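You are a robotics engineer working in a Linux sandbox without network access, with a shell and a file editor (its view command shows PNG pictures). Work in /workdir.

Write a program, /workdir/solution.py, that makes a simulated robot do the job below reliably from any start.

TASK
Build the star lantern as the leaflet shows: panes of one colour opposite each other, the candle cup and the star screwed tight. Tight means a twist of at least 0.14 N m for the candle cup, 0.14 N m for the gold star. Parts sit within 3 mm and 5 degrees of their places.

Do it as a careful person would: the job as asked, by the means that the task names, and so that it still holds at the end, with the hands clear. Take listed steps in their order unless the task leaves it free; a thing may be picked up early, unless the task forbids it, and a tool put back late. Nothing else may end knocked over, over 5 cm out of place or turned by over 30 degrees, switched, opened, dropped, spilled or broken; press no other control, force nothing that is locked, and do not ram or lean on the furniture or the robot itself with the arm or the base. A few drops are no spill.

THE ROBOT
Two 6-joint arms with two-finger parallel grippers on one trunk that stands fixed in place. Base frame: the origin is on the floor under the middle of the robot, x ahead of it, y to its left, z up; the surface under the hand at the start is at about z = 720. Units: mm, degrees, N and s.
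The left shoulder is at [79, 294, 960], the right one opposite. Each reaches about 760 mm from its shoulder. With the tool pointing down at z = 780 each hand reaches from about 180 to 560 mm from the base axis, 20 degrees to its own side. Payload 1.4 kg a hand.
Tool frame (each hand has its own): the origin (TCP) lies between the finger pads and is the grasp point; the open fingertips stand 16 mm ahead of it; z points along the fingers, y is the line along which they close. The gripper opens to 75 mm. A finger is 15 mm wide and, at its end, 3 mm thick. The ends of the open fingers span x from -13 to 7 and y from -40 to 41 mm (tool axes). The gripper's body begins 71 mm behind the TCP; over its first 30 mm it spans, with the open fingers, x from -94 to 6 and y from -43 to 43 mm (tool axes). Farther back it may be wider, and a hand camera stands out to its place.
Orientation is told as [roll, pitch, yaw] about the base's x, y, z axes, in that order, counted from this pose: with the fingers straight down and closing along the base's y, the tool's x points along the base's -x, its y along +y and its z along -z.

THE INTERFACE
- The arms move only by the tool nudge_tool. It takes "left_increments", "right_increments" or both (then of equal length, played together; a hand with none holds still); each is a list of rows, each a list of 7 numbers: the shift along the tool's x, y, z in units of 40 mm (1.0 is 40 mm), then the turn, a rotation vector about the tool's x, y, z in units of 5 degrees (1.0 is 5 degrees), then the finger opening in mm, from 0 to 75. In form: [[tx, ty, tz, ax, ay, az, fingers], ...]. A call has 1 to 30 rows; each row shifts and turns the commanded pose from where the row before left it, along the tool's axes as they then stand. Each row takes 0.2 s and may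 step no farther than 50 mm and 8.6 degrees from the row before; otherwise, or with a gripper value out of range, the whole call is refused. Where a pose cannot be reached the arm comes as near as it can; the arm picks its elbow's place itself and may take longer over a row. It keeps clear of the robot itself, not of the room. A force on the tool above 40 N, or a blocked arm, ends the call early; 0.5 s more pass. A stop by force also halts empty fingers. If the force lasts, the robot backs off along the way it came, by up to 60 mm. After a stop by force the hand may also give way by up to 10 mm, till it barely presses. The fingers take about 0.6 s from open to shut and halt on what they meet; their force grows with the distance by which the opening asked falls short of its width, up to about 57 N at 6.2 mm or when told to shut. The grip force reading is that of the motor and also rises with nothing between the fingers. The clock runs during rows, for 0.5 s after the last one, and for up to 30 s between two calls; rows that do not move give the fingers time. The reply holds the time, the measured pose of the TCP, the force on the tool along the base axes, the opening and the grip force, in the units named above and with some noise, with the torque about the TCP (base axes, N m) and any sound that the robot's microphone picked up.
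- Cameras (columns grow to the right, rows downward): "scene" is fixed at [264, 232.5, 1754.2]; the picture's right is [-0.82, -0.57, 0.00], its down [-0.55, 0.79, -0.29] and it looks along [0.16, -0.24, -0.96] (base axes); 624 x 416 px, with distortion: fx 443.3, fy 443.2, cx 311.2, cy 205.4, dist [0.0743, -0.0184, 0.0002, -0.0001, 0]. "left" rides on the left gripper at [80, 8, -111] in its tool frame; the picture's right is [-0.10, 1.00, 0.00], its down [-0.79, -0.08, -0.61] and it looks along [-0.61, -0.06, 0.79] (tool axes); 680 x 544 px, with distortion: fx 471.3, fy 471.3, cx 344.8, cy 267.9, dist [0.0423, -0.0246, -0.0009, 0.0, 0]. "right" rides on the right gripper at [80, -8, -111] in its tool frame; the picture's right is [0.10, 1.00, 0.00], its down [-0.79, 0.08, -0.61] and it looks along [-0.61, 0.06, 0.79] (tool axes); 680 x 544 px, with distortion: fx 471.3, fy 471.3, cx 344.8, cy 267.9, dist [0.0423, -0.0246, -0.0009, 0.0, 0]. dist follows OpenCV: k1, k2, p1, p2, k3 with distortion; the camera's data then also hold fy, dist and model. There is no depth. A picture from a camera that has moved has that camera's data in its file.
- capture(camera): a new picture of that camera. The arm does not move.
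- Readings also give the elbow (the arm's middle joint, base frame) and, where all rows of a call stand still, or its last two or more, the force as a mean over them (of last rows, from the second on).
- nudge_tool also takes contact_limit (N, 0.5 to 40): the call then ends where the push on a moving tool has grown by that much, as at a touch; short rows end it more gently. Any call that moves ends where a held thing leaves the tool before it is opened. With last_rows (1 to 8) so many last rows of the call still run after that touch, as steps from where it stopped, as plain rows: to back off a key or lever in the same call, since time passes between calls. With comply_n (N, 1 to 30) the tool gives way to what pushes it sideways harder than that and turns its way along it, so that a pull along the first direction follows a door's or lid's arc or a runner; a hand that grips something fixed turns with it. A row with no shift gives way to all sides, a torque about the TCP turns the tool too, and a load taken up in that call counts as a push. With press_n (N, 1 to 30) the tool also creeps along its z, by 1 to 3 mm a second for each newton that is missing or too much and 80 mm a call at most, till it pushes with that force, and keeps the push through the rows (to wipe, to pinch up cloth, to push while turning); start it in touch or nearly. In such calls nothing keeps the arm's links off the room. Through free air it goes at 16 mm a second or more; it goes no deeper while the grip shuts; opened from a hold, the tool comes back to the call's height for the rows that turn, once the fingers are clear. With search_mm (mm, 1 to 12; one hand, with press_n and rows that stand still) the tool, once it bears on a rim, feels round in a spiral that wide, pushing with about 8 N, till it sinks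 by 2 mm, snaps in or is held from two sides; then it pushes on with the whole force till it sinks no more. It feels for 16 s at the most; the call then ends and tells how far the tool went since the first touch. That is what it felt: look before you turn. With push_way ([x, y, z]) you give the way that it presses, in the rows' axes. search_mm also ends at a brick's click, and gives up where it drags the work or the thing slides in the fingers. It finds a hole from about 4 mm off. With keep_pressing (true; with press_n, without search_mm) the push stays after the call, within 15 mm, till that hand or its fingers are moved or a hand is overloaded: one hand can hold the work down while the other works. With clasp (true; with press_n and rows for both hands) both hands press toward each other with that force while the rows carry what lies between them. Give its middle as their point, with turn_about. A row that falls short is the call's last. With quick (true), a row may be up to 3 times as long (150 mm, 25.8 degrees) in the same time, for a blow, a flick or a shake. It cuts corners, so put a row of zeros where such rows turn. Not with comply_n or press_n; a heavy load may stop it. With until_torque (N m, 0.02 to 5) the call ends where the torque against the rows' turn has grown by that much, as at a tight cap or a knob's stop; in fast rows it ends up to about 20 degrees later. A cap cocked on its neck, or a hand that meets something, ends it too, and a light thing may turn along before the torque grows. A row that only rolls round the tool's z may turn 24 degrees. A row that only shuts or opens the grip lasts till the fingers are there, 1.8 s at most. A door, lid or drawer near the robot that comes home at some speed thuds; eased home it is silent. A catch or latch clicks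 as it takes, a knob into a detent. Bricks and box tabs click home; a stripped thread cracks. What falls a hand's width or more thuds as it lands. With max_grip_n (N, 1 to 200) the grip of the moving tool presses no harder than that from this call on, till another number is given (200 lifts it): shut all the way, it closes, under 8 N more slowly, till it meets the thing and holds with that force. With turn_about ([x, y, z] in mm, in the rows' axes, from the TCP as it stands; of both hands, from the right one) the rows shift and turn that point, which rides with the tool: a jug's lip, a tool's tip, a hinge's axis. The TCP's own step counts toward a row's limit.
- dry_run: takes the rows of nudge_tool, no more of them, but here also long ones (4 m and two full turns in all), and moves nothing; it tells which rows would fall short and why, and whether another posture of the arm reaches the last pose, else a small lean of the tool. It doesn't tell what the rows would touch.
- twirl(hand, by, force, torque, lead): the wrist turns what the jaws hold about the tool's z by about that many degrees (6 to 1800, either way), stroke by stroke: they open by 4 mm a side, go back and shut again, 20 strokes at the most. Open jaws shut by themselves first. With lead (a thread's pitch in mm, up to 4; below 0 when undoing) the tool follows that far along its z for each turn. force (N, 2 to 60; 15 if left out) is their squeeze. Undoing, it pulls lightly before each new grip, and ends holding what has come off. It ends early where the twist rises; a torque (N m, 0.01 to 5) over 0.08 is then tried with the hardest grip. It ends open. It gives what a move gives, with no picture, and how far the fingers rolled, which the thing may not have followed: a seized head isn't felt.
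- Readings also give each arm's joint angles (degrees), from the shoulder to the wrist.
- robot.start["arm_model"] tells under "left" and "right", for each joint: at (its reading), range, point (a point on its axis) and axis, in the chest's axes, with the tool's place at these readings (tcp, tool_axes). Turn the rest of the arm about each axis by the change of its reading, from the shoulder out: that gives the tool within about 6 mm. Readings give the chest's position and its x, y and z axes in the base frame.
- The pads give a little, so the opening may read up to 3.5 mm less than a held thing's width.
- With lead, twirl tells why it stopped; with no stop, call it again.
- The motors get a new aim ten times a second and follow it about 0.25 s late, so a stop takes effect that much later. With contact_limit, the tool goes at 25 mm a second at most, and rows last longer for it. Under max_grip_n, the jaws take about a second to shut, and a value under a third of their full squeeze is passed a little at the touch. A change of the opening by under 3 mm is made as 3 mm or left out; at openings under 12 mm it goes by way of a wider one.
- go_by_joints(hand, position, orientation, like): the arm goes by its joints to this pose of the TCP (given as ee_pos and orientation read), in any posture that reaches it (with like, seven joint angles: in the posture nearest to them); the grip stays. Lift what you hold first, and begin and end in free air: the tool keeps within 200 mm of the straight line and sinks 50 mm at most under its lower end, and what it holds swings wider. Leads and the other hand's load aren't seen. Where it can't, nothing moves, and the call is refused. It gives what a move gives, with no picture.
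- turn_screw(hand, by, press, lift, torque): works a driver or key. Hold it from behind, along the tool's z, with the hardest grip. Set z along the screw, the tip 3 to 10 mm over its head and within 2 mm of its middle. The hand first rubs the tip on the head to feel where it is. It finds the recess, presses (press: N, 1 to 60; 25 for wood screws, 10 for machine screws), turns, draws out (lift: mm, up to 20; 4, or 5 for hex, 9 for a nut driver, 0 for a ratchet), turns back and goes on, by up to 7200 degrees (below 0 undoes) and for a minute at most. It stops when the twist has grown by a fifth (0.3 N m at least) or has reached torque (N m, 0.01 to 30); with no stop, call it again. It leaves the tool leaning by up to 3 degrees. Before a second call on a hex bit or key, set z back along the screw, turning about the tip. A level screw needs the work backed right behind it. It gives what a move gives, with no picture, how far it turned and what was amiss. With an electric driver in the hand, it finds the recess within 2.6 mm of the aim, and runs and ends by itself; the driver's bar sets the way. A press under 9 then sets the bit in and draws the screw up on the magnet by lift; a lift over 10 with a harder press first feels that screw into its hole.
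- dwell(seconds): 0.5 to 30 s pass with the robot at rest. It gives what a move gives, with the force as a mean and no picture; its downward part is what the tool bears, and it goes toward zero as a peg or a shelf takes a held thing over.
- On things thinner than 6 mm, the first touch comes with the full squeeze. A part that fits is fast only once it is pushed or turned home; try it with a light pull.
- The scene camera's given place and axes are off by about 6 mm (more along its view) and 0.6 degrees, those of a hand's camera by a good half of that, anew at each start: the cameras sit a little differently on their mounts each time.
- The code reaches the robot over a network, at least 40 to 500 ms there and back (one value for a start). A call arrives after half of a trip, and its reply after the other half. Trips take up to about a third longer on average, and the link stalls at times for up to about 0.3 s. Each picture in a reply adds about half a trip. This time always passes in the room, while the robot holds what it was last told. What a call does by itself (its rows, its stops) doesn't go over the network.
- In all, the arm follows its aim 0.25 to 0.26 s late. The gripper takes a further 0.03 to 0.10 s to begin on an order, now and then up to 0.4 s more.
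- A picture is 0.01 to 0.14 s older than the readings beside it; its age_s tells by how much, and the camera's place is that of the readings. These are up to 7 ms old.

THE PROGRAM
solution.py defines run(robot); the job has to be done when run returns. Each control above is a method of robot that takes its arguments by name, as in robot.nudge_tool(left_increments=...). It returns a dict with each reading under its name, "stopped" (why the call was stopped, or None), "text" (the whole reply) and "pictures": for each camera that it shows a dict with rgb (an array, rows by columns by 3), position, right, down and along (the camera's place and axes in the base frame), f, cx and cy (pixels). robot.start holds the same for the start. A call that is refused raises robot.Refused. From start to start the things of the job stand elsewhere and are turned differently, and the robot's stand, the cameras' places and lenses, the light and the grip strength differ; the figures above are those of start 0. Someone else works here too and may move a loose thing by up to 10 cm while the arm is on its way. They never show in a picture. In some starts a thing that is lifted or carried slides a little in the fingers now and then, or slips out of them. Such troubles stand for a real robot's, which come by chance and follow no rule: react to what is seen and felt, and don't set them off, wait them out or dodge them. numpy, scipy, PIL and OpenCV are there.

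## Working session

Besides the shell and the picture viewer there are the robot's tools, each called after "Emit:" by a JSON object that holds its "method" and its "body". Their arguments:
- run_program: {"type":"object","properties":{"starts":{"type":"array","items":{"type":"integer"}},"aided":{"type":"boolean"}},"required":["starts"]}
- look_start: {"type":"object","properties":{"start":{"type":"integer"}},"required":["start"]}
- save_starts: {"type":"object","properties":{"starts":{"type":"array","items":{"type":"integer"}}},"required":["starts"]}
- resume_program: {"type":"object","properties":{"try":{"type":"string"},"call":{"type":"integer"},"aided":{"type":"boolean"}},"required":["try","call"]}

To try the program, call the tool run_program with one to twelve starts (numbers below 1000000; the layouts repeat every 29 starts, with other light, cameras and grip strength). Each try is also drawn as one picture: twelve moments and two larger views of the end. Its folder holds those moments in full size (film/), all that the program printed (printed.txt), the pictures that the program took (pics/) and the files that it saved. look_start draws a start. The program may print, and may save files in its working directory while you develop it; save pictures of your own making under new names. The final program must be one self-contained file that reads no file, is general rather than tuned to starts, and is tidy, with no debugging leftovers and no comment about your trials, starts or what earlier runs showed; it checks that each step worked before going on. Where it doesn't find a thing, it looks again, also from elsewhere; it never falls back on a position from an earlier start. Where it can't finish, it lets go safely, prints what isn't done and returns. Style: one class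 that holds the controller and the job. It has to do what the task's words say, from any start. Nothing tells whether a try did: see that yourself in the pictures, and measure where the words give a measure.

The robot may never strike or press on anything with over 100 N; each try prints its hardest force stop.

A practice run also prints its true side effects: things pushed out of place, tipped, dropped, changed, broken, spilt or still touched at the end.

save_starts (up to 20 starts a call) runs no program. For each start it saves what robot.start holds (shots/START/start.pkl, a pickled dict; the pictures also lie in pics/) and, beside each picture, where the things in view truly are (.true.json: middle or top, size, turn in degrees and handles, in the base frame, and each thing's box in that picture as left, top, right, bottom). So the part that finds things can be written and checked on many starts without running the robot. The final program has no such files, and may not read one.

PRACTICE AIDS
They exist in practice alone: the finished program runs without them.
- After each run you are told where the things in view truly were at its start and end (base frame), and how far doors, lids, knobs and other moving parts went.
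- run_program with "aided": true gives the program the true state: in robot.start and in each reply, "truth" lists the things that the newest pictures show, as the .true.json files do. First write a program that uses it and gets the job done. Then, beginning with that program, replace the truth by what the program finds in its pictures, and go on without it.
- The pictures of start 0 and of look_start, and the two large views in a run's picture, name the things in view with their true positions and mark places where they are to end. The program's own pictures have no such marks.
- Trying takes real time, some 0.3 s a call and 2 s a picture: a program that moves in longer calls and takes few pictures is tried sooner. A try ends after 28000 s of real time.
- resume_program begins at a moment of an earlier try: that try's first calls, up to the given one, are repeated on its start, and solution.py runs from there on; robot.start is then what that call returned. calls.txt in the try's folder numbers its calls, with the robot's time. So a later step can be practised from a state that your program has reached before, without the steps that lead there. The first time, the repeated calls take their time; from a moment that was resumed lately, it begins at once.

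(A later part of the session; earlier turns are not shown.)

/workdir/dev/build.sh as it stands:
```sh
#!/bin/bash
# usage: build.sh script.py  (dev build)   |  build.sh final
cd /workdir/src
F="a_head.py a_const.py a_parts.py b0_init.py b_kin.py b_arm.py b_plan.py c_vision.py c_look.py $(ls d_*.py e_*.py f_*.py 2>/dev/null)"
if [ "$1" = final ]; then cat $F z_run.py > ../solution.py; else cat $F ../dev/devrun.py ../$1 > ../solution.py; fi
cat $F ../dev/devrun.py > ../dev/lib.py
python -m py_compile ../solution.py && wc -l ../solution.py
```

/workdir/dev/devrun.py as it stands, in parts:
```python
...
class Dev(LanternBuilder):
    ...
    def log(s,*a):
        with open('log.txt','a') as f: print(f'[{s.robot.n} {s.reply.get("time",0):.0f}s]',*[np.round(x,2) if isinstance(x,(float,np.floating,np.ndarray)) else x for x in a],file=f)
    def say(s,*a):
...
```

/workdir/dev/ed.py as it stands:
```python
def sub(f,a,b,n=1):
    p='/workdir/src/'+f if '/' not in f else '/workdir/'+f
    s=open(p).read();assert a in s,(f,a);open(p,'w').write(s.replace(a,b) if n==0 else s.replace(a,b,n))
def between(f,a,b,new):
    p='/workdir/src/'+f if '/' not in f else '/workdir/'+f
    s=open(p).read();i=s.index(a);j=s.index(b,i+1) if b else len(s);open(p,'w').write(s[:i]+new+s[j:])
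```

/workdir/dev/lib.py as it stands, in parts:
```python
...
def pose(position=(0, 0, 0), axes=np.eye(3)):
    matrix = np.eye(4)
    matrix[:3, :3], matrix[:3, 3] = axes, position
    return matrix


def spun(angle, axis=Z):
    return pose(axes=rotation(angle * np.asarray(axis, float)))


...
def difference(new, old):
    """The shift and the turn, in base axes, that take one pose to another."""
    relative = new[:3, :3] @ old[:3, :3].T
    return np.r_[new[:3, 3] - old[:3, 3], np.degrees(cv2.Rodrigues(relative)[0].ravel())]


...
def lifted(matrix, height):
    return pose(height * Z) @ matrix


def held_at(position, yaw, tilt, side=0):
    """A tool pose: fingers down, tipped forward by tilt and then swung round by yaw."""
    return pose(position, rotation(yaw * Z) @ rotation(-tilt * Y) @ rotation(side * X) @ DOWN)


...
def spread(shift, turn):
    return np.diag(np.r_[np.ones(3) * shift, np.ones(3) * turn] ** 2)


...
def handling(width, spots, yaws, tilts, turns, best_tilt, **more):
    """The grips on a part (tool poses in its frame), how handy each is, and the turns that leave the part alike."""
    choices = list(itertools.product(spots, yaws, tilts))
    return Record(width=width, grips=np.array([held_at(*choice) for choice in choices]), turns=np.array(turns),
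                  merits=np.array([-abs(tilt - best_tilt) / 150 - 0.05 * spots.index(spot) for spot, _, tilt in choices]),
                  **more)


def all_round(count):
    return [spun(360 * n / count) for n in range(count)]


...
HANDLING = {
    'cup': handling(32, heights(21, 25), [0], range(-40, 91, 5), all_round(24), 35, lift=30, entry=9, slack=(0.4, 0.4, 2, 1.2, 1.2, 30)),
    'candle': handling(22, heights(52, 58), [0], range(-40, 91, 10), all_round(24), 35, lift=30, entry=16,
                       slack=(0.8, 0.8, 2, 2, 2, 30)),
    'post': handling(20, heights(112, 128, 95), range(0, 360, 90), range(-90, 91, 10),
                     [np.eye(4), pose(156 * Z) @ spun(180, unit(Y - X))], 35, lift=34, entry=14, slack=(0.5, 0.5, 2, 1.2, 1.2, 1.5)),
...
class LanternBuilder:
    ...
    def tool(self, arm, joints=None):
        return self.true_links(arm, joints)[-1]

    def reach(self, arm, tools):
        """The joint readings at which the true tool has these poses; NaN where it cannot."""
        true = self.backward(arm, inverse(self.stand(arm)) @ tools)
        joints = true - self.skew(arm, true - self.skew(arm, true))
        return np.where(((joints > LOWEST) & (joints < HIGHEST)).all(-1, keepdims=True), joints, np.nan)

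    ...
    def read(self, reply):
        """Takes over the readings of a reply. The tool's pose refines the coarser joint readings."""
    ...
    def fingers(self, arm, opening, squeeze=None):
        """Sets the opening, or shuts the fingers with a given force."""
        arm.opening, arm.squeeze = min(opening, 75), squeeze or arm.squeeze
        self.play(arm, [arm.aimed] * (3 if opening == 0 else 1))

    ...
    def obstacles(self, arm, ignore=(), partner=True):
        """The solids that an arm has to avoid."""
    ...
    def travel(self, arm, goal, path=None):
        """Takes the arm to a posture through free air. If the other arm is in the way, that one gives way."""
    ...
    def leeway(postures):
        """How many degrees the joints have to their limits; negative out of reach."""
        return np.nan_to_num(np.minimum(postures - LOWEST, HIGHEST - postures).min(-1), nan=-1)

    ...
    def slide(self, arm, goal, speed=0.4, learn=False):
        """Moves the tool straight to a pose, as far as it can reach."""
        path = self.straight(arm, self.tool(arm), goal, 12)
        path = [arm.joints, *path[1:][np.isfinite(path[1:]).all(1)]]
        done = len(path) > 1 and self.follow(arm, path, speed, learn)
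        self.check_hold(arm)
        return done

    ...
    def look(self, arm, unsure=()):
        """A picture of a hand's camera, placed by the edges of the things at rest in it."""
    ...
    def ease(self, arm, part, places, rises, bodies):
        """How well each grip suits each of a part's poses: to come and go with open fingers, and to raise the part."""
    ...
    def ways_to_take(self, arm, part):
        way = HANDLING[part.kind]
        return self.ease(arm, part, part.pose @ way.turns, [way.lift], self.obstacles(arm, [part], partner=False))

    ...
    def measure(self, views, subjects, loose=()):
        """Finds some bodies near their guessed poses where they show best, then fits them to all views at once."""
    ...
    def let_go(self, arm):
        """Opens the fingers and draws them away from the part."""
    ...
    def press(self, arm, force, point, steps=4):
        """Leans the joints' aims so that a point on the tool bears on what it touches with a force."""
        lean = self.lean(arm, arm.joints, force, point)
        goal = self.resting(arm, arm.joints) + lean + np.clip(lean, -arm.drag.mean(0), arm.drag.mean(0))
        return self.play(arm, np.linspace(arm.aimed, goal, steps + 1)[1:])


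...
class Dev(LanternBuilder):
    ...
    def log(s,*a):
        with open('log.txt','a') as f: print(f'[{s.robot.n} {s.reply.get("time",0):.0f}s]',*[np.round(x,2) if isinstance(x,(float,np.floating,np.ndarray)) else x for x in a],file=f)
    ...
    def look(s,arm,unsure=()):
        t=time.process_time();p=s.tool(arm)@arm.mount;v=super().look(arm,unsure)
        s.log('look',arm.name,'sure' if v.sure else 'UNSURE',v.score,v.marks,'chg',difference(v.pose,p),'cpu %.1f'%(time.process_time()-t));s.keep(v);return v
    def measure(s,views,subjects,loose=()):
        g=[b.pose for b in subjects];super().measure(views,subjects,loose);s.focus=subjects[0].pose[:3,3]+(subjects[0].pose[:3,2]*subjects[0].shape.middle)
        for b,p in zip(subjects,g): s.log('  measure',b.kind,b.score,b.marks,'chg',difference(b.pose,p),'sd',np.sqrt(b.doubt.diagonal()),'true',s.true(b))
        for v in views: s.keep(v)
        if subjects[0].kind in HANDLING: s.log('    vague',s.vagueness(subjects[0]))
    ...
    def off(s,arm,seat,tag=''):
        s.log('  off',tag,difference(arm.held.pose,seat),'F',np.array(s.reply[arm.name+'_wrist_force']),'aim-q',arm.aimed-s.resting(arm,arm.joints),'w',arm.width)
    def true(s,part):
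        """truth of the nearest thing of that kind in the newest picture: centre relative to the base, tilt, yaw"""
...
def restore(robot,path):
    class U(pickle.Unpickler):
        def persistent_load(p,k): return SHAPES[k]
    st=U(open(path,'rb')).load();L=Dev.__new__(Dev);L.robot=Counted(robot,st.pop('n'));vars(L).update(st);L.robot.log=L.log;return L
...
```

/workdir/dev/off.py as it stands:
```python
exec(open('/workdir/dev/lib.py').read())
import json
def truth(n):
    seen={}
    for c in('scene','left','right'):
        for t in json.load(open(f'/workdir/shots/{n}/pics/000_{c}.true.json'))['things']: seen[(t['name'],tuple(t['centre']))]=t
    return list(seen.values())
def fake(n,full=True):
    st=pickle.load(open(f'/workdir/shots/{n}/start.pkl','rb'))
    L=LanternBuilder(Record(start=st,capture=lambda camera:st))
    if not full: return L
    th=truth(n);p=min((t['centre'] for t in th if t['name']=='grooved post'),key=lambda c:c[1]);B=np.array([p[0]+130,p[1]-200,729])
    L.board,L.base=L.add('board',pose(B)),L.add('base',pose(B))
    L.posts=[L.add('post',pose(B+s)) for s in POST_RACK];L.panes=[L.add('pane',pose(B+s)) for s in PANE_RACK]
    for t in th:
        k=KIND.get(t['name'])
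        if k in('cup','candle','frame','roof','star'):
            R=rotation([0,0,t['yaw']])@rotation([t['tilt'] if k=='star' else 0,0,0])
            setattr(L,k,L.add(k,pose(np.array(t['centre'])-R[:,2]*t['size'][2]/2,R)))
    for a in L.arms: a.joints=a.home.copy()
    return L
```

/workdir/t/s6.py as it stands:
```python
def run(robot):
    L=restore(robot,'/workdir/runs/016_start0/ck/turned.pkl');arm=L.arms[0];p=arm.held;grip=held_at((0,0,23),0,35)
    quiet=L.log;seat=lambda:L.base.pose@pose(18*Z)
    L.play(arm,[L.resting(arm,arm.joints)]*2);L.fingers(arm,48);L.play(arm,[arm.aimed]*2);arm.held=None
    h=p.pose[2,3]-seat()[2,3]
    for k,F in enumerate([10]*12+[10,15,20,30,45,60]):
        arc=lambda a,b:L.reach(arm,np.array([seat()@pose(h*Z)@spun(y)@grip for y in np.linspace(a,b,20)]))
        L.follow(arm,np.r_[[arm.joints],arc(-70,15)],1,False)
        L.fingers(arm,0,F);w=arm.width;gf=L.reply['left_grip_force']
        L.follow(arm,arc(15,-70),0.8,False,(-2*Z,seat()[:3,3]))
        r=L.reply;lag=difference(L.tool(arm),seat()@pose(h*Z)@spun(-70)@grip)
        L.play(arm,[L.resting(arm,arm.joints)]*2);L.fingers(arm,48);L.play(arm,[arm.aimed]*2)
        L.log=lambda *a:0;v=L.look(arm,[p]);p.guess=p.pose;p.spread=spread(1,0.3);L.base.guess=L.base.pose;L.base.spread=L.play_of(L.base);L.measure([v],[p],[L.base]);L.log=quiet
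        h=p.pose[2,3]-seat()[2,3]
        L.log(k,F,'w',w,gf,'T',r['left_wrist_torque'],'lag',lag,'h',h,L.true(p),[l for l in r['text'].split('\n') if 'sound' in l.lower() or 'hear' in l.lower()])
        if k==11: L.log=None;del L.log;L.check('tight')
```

Emit:
{"method": "resume_program", "body": {"try": "016_start0", "call": 77, "aided": true}}

```text
start 0: the program crashed; ended at 210 s after 10 calls; force stops 0; side effects: none; picture: runs/017_start0/film.png
truly, at the start (base frame, mm): short candle middle [415.0, -103.0, 765.0], turned -8.0 degrees; grooved post middle [430.0, 210.0, 807.0], turned -90.0 degrees; grooved post middle [430.0, 270.0, 807.0], turned -90.0 degrees; grooved post middle [430.0, 330.0, 807.0], turned -90.0 degrees; grooved post middle [430.0, 390.0, 807.0], turned -90.0 degrees; red pane middle [440.0, -217.0, 793.0], turned 0.0 degrees; green pane middle [440.0, -269.0, 793.0], turned 0.0 degrees; red pane middle [440.0, -321.0, 793.0], turned 0.0 degrees; green pane middle [440.0, -373.0, 793.0], turned 0.0 degrees; top frame middle [588.0, 276.0, 738.0], turned -38.0 degrees; tin roof middle [600.0, -240.0, 768.0], turned -90.0 degrees; candle cup middle [415.0, -41.0, 744.0], turned -148.0 degrees; gold star middle [357.0, -75.0, 737.0], turned 36.0 degrees; lantern board middle [515.0, 10.0, 734.0], turned -90.0 degrees; lantern base middle [560.0, 10.0, 742.0], turned -90.0 degrees; yellow t-shirt middle [685.0, -532.0, 758.0], its own corners (two of the hem, then the upper outer ends) [[687.0, -605.0, 721.0], [677.0, -544.0, 721.0], [771.0, -477.0, 721.0], [605.0, -586.0, 721.0]], the middle of its top edge [687.0, -452.0, 732.0], 18% lying open
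truly, at the end (base frame, mm): short candle middle [415.0, -103.0, 765.0], turned -8.0 degrees; grooved post middle [430.0, 210.0, 807.0], turned -90.0 degrees; grooved post middle [430.0, 270.0, 807.0], turned -90.0 degrees; grooved post middle [430.0, 330.0, 807.0], turned -90.0 degrees; grooved post middle [430.0, 390.0, 807.0], turned -90.0 degrees; red pane middle [440.0, -217.0, 793.0], turned 0.0 degrees; green pane middle [440.0, -269.0, 793.0], turned 0.0 degrees; red pane middle [440.0, -321.0, 793.0], turned 0.0 degrees; green pane middle [440.0, -373.0, 793.0], turned 0.0 degrees; top frame middle [588.0, 276.0, 738.0], turned -38.0 degrees; tin roof middle [600.0, -240.0, 768.0], turned -90.0 degrees; candle cup middle [560.0, 11.0, 765.0], turned 56.0 degrees; gold star middle [356.0, -75.0, 737.0], turned 36.0 degrees; lantern base middle [560.0, 11.0, 742.0], turned -90.0 degrees; lantern board middle [515.0, 10.0, 734.0], turned -90.0 degrees; lantern leaflet middle [820.0, 107.0, 853.0], turned -84.0 degrees
Traceback (most recent call last):
  File "solution.py", line 1442, in run
    L.log=lambda *a:0;v=L.look(arm,[p]);p.guess=p.pose;p.spread=spread(1,0.3);L.base.guess=L.base.pose;L.base.spread=L.play_of(L.base);L.measure([v],[p],[L.base]);L.log=quiet
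                        ~~~~~~^^^^^^^^^
  File "solution.py", line 1374, in look
    t=time.process_time();p=s.tool(arm)@arm.mount;v=super().look(arm,unsure)
                                                    ~~~~~~~~~~~~^^^^^^^^^^^^
  File "solution.py", line 948, in look
    view = self.snap(arm.name)
  File "solution.py", line 1372, in snap
    s.check(f'{s.robot.n:04d}',True);v=super().snap(name);v.n=s.robot.n;v.shot=s.robot.shots=vars(s.robot).get('shots',-1)+1;return v
    ~~~~~~~^^^^^^^^^^^^^^^^^^^^^^^^^
  File "solution.py", line 1406, in check
    with open(f'ck/{name}.pkl','wb') as f: P(f).dump(st)
                                           ~~~~~~~~~^^^^
AttributeError: Can't get local object 'run.<locals>.<lambda>'
```

```bash
cd /workdir; cat runs/017_start0/log.txt | cut -c1-190
```

```text
cat: runs/017_start0/log.txt: No such file or directory
```

```bash
cd /workdir; python - <<'E'
exec(open('/workdir/dev/ed.py').read())
sub('dev/devrun.py',"        with open('log.txt','a') as f:","        if s.loud:\n          with open('log.txt','a') as f:")
sub('t/s6.py',"L.log=lambda *a:0;","L.loud=0;");sub('t/s6.py',"L.log=quiet","L.loud=1");sub('t/s6.py',"L.log=None;del L.log;","")
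E
dev/build.sh t/s6.py
```

```text
1446 ../solution.py
```

Emit:
{"method": "resume_program", "body": {"try": "016_start0", "call": 77, "aided": true}}

```text
start 0: the program ran to its end; ended at 580 s after 147 calls; force stops 0; side effects: none; picture: runs/018_start0/film.png
truly, at the start (base frame, mm): short candle middle [415.0, -103.0, 765.0], turned -8.0 degrees; grooved post middle [430.0, 210.0, 807.0], turned -90.0 degrees; grooved post middle [430.0, 270.0, 807.0], turned -90.0 degrees; grooved post middle [430.0, 330.0, 807.0], turned -90.0 degrees; grooved post middle [430.0, 390.0, 807.0], turned -90.0 degrees; red pane middle [440.0, -217.0, 793.0], turned 0.0 degrees; green pane middle [440.0, -269.0, 793.0], turned 0.0 degrees; red pane middle [440.0, -321.0, 793.0], turned 0.0 degrees; green pane middle [440.0, -373.0, 793.0], turned 0.0 degrees; top frame middle [588.0, 276.0, 738.0], turned -38.0 degrees; tin roof middle [600.0, -240.0, 768.0], turned -90.0 degrees; candle cup middle [415.0, -41.0, 744.0], turned -148.0 degrees; gold star middle [357.0, -75.0, 737.0], turned 36.0 degrees; lantern board middle [515.0, 10.0, 734.0], turned -90.0 degrees; lantern base middle [560.0, 10.0, 742.0], turned -90.0 degrees; yellow t-shirt middle [685.0, -532.0, 758.0], its own corners (two of the hem, then the upper outer ends) [[687.0, -605.0, 721.0], [677.0, -544.0, 721.0], [771.0, -477.0, 721.0], [605.0, -586.0, 721.0]], the middle of its top edge [687.0, -452.0, 732.0], 18% lying open
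truly, at the end (base frame, mm): short candle middle [415.0, -103.0, 765.0], turned -8.0 degrees; grooved post middle [430.0, 210.0, 807.0], turned -90.0 degrees; grooved post middle [430.0, 270.0, 807.0], turned -90.0 degrees; grooved post middle [430.0, 330.0, 807.0], turned -90.0 degrees; grooved post middle [430.0, 390.0, 807.0], turned -90.0 degrees; red pane middle [440.0, -218.0, 793.0], turned 0.0 degrees; green pane middle [440.0, -270.0, 793.0], turned 0.0 degrees; red pane middle [440.0, -322.0, 793.0], turned 0.0 degrees; green pane middle [440.0, -374.0, 793.0], turned 0.0 degrees; top frame middle [588.0, 276.0, 738.0], turned -38.0 degrees; tin roof middle [600.0, -240.0, 768.0], turned -90.0 degrees; candle cup middle [559.0, 11.0, 762.0], turned -131.0 degrees; gold star middle [356.0, -75.0, 737.0], turned 36.0 degrees; lantern base middle [559.0, 11.0, 742.0], turned -90.0 degrees; lantern board middle [515.0, 10.0, 734.0], turned -90.0 degrees; lantern leaflet middle [820.0, 107.0, 853.0], turned -84.0 degrees
```

```bash
cd /workdir; cat runs/018_start0/log.txt | cut -c1-190
```

```text
[88 210s] 0 10 w 31.4 6.9 T [-0.03, -0.03, 0.12] lag [ 2.43  0.3  -0.64 -0.11 -0.31  0.34] h 3.55 [ 0.4  0.9 -0.5] t0 y57.0 []
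[96 231s] 1 10 w 31.1 13.4 T [-0.05, 0.09, 0.13] lag [ 2.11 -1.05 -0.56 -0.67 -0.56  0.43] h 3.25 [ 0.4  0.9 -0.2] t0 y-25.0 []
[104 252s] 2 10 w 31.1 12.9 T [-0.01, -0.08, 0.14] lag [ 2.02 -0.6  -1.25 -0.39 -0.28  0.16] h 2.94 [0.4 0.8 0.1] t0 y-111.0 []
[112 275s] 3 10 w 31.4 8.6 T [-0.02, 0.03, 0.11] lag [ 2.21 -1.7  -0.71 -0.81 -0.83  0.39] h 2.67 [ 0.5  0.7 -0.7] t0 y164.0 []
[120 297s] 4 10 w 31.8 11.5 T [-0.02, 0.03, 0.14] lag [ 1.48 -0.95 -2.7  -0.8  -0.72  0.12] h 2.41 [-0.6  0.6 -0.4] t0 y80.0 []
[128 318s] 5 10 w 31.8 10.6 T [-0.06, 0.0, 0.12] lag [ 1.3  -0.86 -3.17 -0.69 -0.52  0.42] h 2.14 [-0.7  0.5 -0.1] t0 y-3.0 []
[136 340s] 6 10 w 31.1 13.2 T [-0.03, -0.01, 0.14] lag [ 1.7  -2.2  -2.99 -1.13 -0.51  0.22] h 1.73 [-0.6  0.9 -0.7] t0 y-86.0 []
[144 361s] 7 10 w 31.1 12.5 T [-0.03, -0.12, 0.12] lag [ 2.01 -3.13 -4.   -0.76 -0.62 -0.16] h 1.53 [-0.5  0.6 -0.5] t0 y-172.0 []
[152 383s] 8 10 w 31.4 8.1 T [0.02, 0.01, 0.13] lag [ 1.54 -2.36 -3.58 -0.76 -0.45  0.08] h 1.24 [-0.4  0.6 -0.3] t0 y103.0 []
[160 405s] 9 10 w 31.8 6.6 T [-0.02, -0.02, 0.12] lag [ 1.63 -2.56 -1.66 -1.24 -0.47  0.19] h 1.02 [-0.4  0.4 -0. ] t0 y19.0 []
[168 427s] 10 10 w 31.8 10.4 T [-0.01, 0.01, 0.1] lag [ 1.54 -2.18 -3.54 -1.29 -0.23  0.27] h 0.57 [-0.2  0.8 -0.6] t0 y-65.0 []
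[176 448s] 11 10 w 31.4 8.6 T [-0.03, -0.08, 0.17] lag [ 0.92 -0.63 -5.03 -0.47 -0.23  0.11] h 0.39 [-0.3  0.7 -0.4] t0 y-118.0 []
[176 448s] CHECKPOINT tight 176
[184 470s] 12 10 w 31.1 12.2 T [-0.01, -0.06, 0.15] lag [ 3.53 -7.63 -4.83 -1.94 -1.4  -0.4 ] h 0.39 [-0.2  0.7 -0.4] t0 y-126.0 []
[192 492s] 13 15 w 31.4 16.2 T [-0.01, -0.13, 0.22] lag [ 3.73 -7.49 -4.7  -1.69 -1.1   0.08] h 0.3 [-0.5  0.8 -0.3] t0 y-132.0 []
[200 515s] 14 20 w 31.4 17.3 T [0.0, 0.0, 0.31] lag [  5.46 -11.73  -4.09  -2.66  -1.92   0.  ] h 0.3 [-0.5  0.7 -0.3] t0 y-132.0 []
[208 536s] 15 30 w 31.4 28.3 T [0.07, -0.06, 0.5] lag [  6.78 -15.88  -4.01  -2.8   -2.45   0.58] h 0.28 [-0.3  0.8 -0.3] t0 y-132.0 []
[216 558s] 16 45 w 31.4 45.4 T [0.04, 0.02, 0.21] lag [  7.05 -17.27  -2.29  -3.46  -2.7   -1.03] h 0.33 [-0.2  0.6 -0.4] t0 y-132.0 []
[224 579s] 17 60 w 31.1 56.9 T [-0.01, -0.03, 0.26] lag [  7.43 -18.48   0.09  -4.05  -3.08  -0.64] h 0.25 [-0.3  0.8 -0.3] t0 y-131.0 []
```

```bash
cd /workdir
cat > tmp/a.py <<'E'
exec(open('/workdir/dev/off.py').read())
spots=[(x,0,z) for z in(112,119) for x in(-34,-20,0,15,28)];tilts=list(range(20,111,5))
HANDLING['pane']=handling(3,spots,[0],tilts,all_round(2),45,lift=40,entry=128,slack=0)
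ch=list(itertools.product(spots,tilts))
for n in map(int,sys.argv[1:]):
    L=fake(n);B=L.base.pose;r=[]
    L.cup.pose=B@pose(18*Z);L.candle.pose=B@pose(32*Z)
    for p,a in zip(L.posts,(0,90,-90,180)): p.pose=B@spun(a)@pose((50,-50,4))
    p=L.panes[0];tk=[np.isfinite(L.ways_to_take(arm,p)).any(0) for arm in L.arms]
    for nm,a in(('far',-90),('near',90),('L',0),('R',180)):
        o=[]
        for arm in L.arms:
            for drop in(0,6,12,18,24,30,36,45):
                seat=B@spun(a)@pose((0,50,18+drop));w=HANDLING['pane']
                globals()['SPARE']=8;globals()['STAND_OFF']=1
                f=L.ease(arm,p,seat@w.turns,[60,140-drop],L.obstacles(arm,[p],partner=False)).max(0)
                if np.isfinite(f).any():
                    k=f.argmax();o.append(f'{arm.name[0]}{drop}:{ch[k][0][0]},{ch[k][0][2]},t{ch[k][1]}({f[k]:.1f})'+('' if (np.isfinite(f)&tk[1]).any() else '!'));break
        r.append(nm+' '+' '.join(o))
    print(n,B[:2,3],' | '.join(r))
print([ (s,[t for (s2,t),ok in zip(ch,tk[1]) if ok and s2==s][-1:]) for s in spots])
E
python tmp/a.py 9 0 3 1 4 26 10 25
```

```text
9 [510.  10.] far l6:15,119,t70(1.3)! r6:15,119,t70(1.2)! | near l0:15,112,t45(2.0) r0:15,112,t45(2.0) | L l0:0,112,t35(2.0) r0:15,119,t55(2.0) | R l0:15,112,t50(2.0) r0:0,112,t35(2.0)
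0 [560.  10.] far l24:15,119,t85(1.1)! r24:15,119,t85(1.2)! | near l0:15,119,t55(2.0) r0:15,119,t55(1.9) | L l0:0,112,t40(2.0) r0:15,119,t60(1.8) | R l0:15,119,t60(1.9) r0:15,112,t45(2.0)
3 [560.  60.] far l24:15,119,t85(0.9)! r24:0,119,t85(1.1)! | near l0:15,119,t55(2.0) r0:15,119,t60(1.8) | L l0:0,112,t35(2.0) r0:0,119,t65(0.8) | R l0:15,112,t50(2.0) r0:15,119,t55(2.0)
1 [610. -40.] far  | near l6:0,119,t70(1.1) r0:15,119,t65(0.7) | L l0:15,119,t60(1.9) r0:15,119,t60(1.6) | R l6:0,119,t70(0.8) r0:15,112,t50(2.0)
4 [610. -90.] far  | near l12:0,119,t75(1.2) r6:15,119,t70(1.2) | L l0:0,119,t65(1.3) r0:15,119,t55(2.0) | R l18:0,119,t85(1.0)! r0:15,112,t45(2.0)
26 [ 610. -140.] far  | near l18:0,119,t80(1.1)! r12:15,119,t75(0.9) | L l6:0,119,t70(0.8) r0:15,112,t50(2.0) | R l30:-34,119,t95(0.7)! r0:0,112,t40(2.0)
10 [660. -90.] far  | near l24:0,119,t90(0.9)! r24:15,119,t85(0.8)! | L l12:0,119,t75(1.3) r0:0,119,t65(1.3) | R l30:-34,119,t95(1.1)! r0:15,119,t55(1.9)
25 [660.  10.] far  | near l24:15,119,t85(1.1) r24:15,119,t85(1.2) | L l0:15,119,t60(1.4) r12:0,119,t75(0.8) | R l12:0,119,t75(1.3) r0:0,119,t65(1.3)
[((-34, 0, 112), [75]), ((-20, 0, 112), [80]), ((0, 0, 112), [80]), ((15, 0, 112), [80]), ((28, 0, 112), [80]), ((-34, 0, 119), [80]), ((-20, 0, 119), [80]), ((0, 0, 119), [80]), ((15, 0, 119), [80]), ((28, 0, 119), [85])]
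```

```bash
cd /workdir; cat > tmp/a.py <<'E'
exec(open('/workdir/dev/off.py').read())
spots=[(x,0,z) for z in(60,90,112,119) for x in(-36,-20,0,20,34) if z>100 or x==-36];tilts=list(range(-30,111,5))
w=HANDLING['pane']=handling(3,spots,[0],tilts,all_round(2),45,lift=40,entry=128,slack=0)
ch=list(itertools.product(spots,tilts))
L=fake(0);print(L.robot.start['arm_model']['right']['range'],L.arms[1].foot)
for n in map(int,sys.argv[1:]):
    L=fake(n);B=L.base.pose;p=L.panes[0];tk=np.isfinite(L.ways_to_take(L.arms[1],p)).any(0);o=[]
    for arm in L.arms[::-1]:
      for need in(3,8):
        for lean in range(0,40,2):
            top=B@pose((50,0,146))@spun(-lean,Y)@spun(-90)
            tools=(top@w.turns)[:,None]@w.grips
            lw=np.minimum(L.leeway(L.reach(arm,lifted(tools,-4))),L.leeway(L.reach(arm,lifted(tools,20)))).max(0)*tk
            if lw.max()>need: k=lw.argmax();o.append(f'{arm.name[0]}{need}: lean {lean} {ch[k]}');break
    print(n,B[:2,3],' | '.join(o))
E
python tmp/a.py 9 0 3 1 4 26 10 25
```

```text
[[-148.0, 173.0], [-88.0, 118.0], [0.0, 0.0], [2.0, 175.0], [-88.0, 88.0], [2.0, 178.0], [-118.0, 118.0]] [  59.9 -300.   960.2]
9 [510.  10.] r3: lean 6 ((34, 0, 112), 60) | r8: lean 8 ((34, 0, 112), 60) | l3: lean 6 ((34, 0, 112), 60) | l8: lean 6 ((34, 0, 112), 60)
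0 [560.  10.] r3: lean 6 ((20, 0, 112), 75) | r8: lean 8 ((20, 0, 112), 75) | l3: lean 6 ((20, 0, 112), 75) | l8: lean 8 ((20, 0, 112), 75)
3 [560.  60.] r3: lean 10 ((20, 0, 112), 75) | r8: lean 12 ((20, 0, 112), 75) | l3: lean 6 ((34, 0, 112), 75) | l8: lean 6 ((34, 0, 112), 75)
1 [610. -40.] r3: lean 18 ((0, 0, 112), 75) | r8: lean 18 ((0, 0, 112), 75) | l3: lean 18 ((-20, 0, 112), 75) | l8: lean 20 ((-20, 0, 119), 75)
4 [610. -90.] r3: lean 18 ((34, 0, 112), 75) | r8: lean 18 ((34, 0, 112), 75) | l3: lean 22 ((-20, 0, 119), 75) | l8: lean 22 ((-20, 0, 119), 75)
26 [ 610. -140.] r3: lean 18 ((34, 0, 119), 80) | r8: lean 20 ((34, 0, 112), 75) | l3: lean 24 ((-36, 0, 119), 75) | l8: lean 26 ((-36, 0, 119), 75)
10 [660. -90.] r3: lean 28 ((34, 0, 119), 80) | r8: lean 28 ((34, 0, 119), 80) | l3: lean 32 ((-36, 0, 119), 75) | l8: lean 34 ((-36, 0, 119), 75)
25 [660.  10.] r3: lean 28 ((-20, 0, 119), 80) | r8: lean 28 ((-20, 0, 119), 80) | l3: lean 28 ((-20, 0, 119), 80) | l8: lean 28 ((-20, 0, 119), 80)
```

```bash
cd /workdir
cat > t/s7.py <<'E'
def run(robot):
    L=restore(robot,'/workdir/runs/012_start0/ck/pressed.pkl');arm=L.arms[0];p=arm.held;seat=L.base.pose@spun(-90)@pose((50,-50,4))
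    for a in L.arms: a.soon=[]
    L.let_go(arm);p.pose=seat
    def see(tag):
        L.loud=0;v=L.look(L.arms[1],[p]);p.guess=p.pose;p.spread=spread(0.4,3);L.base.guess=L.base.pose;L.base.spread=spread(1,1)
        L.measure([v],[p],[L.base]);L.loud=1;L.log(tag,'tool',L.tool(arm)[:3,3]-seat[:3,3],'post',difference(p.pose,seat),'base',difference(L.base.pose,L.board.pose),L.true(p),'F',np.array(L.reply['left_wrist_force']))
    L.slide(arm,lifted(L.tool(arm),30));L.fingers(arm,0,20)
    at=lambda x:held_at(seat[:3,3]+(x,0,135),0,80)
    L.travel(arm,L.reach(arm,at(-60)));see('far')
    for x in(-27,-24,-21,-18,-15,-12,-30):
        L.slide(arm,at(x),0.2);see(x)
    B=L.board.pose[:3,3]
    L.travel(arm,L.reach(arm,held_at(B+(-130,150,50),0,10)));L.slide(arm,held_at(B+(-130,165,20),0,10))
    for f in (10,20,28):
        L.press(arm,f*Y,L.tool(arm)[:3,3],8);L.log(f,L.tool(arm)[:3,3]-B,L.reply['left_wrist_force'])
    L.press(arm,0*Y,L.tool(arm)[:3,3]);L.slide(arm,held_at(B+(-130,140,60),0,10))
E
dev/build.sh t/s7.py
```

```text
1447 ../solution.py
```

Emit:
{"method": "resume_program", "body": {"try": "012_start0", "call": 89, "aided": true}}

```text
start 0: the program ran to its end; ended at 268 s after 31 calls; force stops 0; side effects: none; picture: runs/019_start0/film.png
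truly, at the start (base frame, mm): short candle middle [415.0, -103.0, 765.0], turned -8.0 degrees; grooved post middle [430.0, 210.0, 807.0], turned -90.0 degrees; grooved post middle [430.0, 270.0, 807.0], turned -90.0 degrees; grooved post middle [430.0, 330.0, 807.0], turned -90.0 degrees; grooved post middle [430.0, 390.0, 807.0], turned -90.0 degrees; red pane middle [440.0, -217.0, 793.0], turned 0.0 degrees; green pane middle [440.0, -269.0, 793.0], turned 0.0 degrees; red pane middle [440.0, -321.0, 793.0], turned 0.0 degrees; green pane middle [440.0, -373.0, 793.0], turned 0.0 degrees; top frame middle [588.0, 276.0, 738.0], turned -38.0 degrees; tin roof middle [600.0, -240.0, 768.0], turned -90.0 degrees; candle cup middle [415.0, -41.0, 744.0], turned -148.0 degrees; gold star middle [357.0, -75.0, 737.0], turned 36.0 degrees; lantern board middle [515.0, 10.0, 734.0], turned -90.0 degrees; lantern base middle [560.0, 10.0, 742.0], turned -90.0 degrees; yellow t-shirt middle [685.0, -532.0, 758.0], its own corners (two of the hem, then the upper outer ends) [[687.0, -605.0, 721.0], [677.0, -544.0, 721.0], [771.0, -477.0, 721.0], [605.0, -586.0, 721.0]], the middle of its top edge [687.0, -452.0, 732.0], 18% lying open
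truly, at the end (base frame, mm): short candle middle [415.0, -103.0, 765.0], turned -8.0 degrees; grooved post middle [510.0, -40.0, 811.0], turned -180.0 degrees; grooved post middle [430.0, 270.0, 807.0], turned -90.0 degrees; grooved post middle [430.0, 330.0, 807.0], turned -90.0 degrees; grooved post middle [430.0, 390.0, 807.0], turned -90.0 degrees; red pane middle [440.0, -213.0, 793.0], turned 0.0 degrees; green pane middle [440.0, -265.0, 793.0], turned 0.0 degrees; red pane middle [440.0, -317.0, 793.0], turned 0.0 degrees; top frame middle [588.0, 276.0, 738.0], turned -38.0 degrees; tin roof middle [600.0, -240.0, 768.0], turned -90.0 degrees; candle cup middle [415.0, -41.0, 744.0], turned -148.0 degrees; gold star middle [356.0, -75.0, 737.0], turned 36.0 degrees; lantern board middle [515.0, 10.0, 734.0], turned -90.0 degrees; lantern base middle [560.0, 10.0, 742.0], turned -90.0 degrees; lantern leaflet middle [820.0, 107.0, 853.0], turned -84.0 degrees
```

```bash
cd /workdir; cat runs/019_start0/log.txt | cut -c1-220
```

```text
[99 221s] far tool [-58.41   1.08 134.82] post [ 0.07  0.11  0.02  0.46 -0.27  0.25] base [ 0.07 -0.14 -0.    0.28 -0.16  0.19] [ 0.3  0.5 -0. ] t0 y-180.0 F [-0.3  1.7 -0.5]
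[101 225s] -27 tool [-35.29  -9.03 135.38] post [-0.08  0.55  0.02 -0.1  -0.44 -0.33] base [ 0.2  -0.06 -0.43 -0.4  -0.13 -0.24] [ 0.7 -0.7 -0. ] t0 y-180.0 F [-6.2  3.   0.8]
[103 228s] -24 tool [-33.89  -9.31 135.82] post [-0.05  0.77 -0.07 -0.12 -0.38 -0.34] base [ 0.26  0.01 -0.52 -0.38 -0.18 -0.23] [ 0.6 -0.9  0.1] t0 y-180.0 F [-6.7  4.6  0.5]
[105 232s] -21 tool [-30.73 -11.74 135.99] post [ 0.04  0.85 -0.19 -0.16 -0.36 -0.38] base [ 0.23 -0.03 -0.54 -0.41 -0.19 -0.26] [ 0.4 -1.1  0.2] t0 y-180.0 F [-7.4  2.1  1.1]
[107 236s] -18 tool [-28.54 -12.84 136.41] post [ 0.1   0.95 -0.24 -0.06 -0.47 -0.2 ] base [ 0.22 -0.06 -0.54 -0.4  -0.21 -0.25] [ 0.5 -1.   0.2] t0 y-180.0 F [-8.1  2.4  1.6]
[109 239s] -15 tool [-26.91 -14.19 136.63] post [ 0.2   0.97 -0.3   0.   -0.55 -0.12] base [ 0.25 -0.08 -0.58 -0.43 -0.2  -0.26] [ 0.5 -1.   0.3] t0 y-180.0 F [-8.3  3.2  0.9]
[111 243s] -12 tool [-24.88 -14.1  137.45] post [ 0.27  1.02 -0.32  0.03 -0.58 -0.34] base [ 0.29 -0.04 -0.63 -0.43 -0.22 -0.26] [ 0.5 -1.   0.3] t0 y-180.0 F [-9.1  3.7  1.8]
[113 247s] -30 tool [-32.23  -5.58 135.73] post [ 0.34  1.06 -0.39 -0.12 -0.41  0.03] base [ 0.31 -0.01 -0.68 -0.45 -0.18 -0.22] [ 0.2 -1.2  0.4] t0 y-180.0 F [-2.   0.8 -0.5]
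[116 259s] 10 [-130.92  175.33   18.36] [2.3, -9.8, 2.4]
[117 261s] 20 [-131.07  179.22   17.82] [0.7, -20.5, 3.4]
[118 264s] 28 [-131.2   182.22   17.43] [-3.2, -26.5, 5.7]
```

```bash
cd /workdir; ls; ls src dev t; wc -l src/*
```

```text
__pycache__
dev
pics
runs
shots
solution.py
src
start0
t
tmp
dev:
build.sh
chk1.py
chk2.py
chk3.py
chk4.py
crop.py
devrun.py
dv.py
ed.py
ex1.py
ex2.py
ex3.py
ex4.py
ex5.py
fg.py
kin.py
lib.py
lib0.py
meas.py
meas2.py
mont.py
ms1.py
ms2.py
ms3.py
ms4.py
off.py
sc1.py
sc2.py
sc3.py
sv.py
tri.py
vis0.py

src:
a_const.py
a_head.py
a_parts.py
b0_init.py
b_arm.py
b_kin.py
b_plan.py
c_look.py
c_vision.py
d_survey.py
e_grip.py
f_fit.py

t:
common.py
s1.py
s2.py
s3.py
s4.py
s5.py
s6.py
s7.py
   62 src/a_const.py
  138 src/a_head.py
  104 src/a_parts.py
   30 src/b0_init.py
  165 src/b_arm.py
   45 src/b_kin.py
  137 src/b_plan.py
  223 src/c_look.py
  216 src/c_vision.py
   39 src/d_survey.py
  109 src/e_grip.py
   74 src/f_fit.py
 1342 total
```

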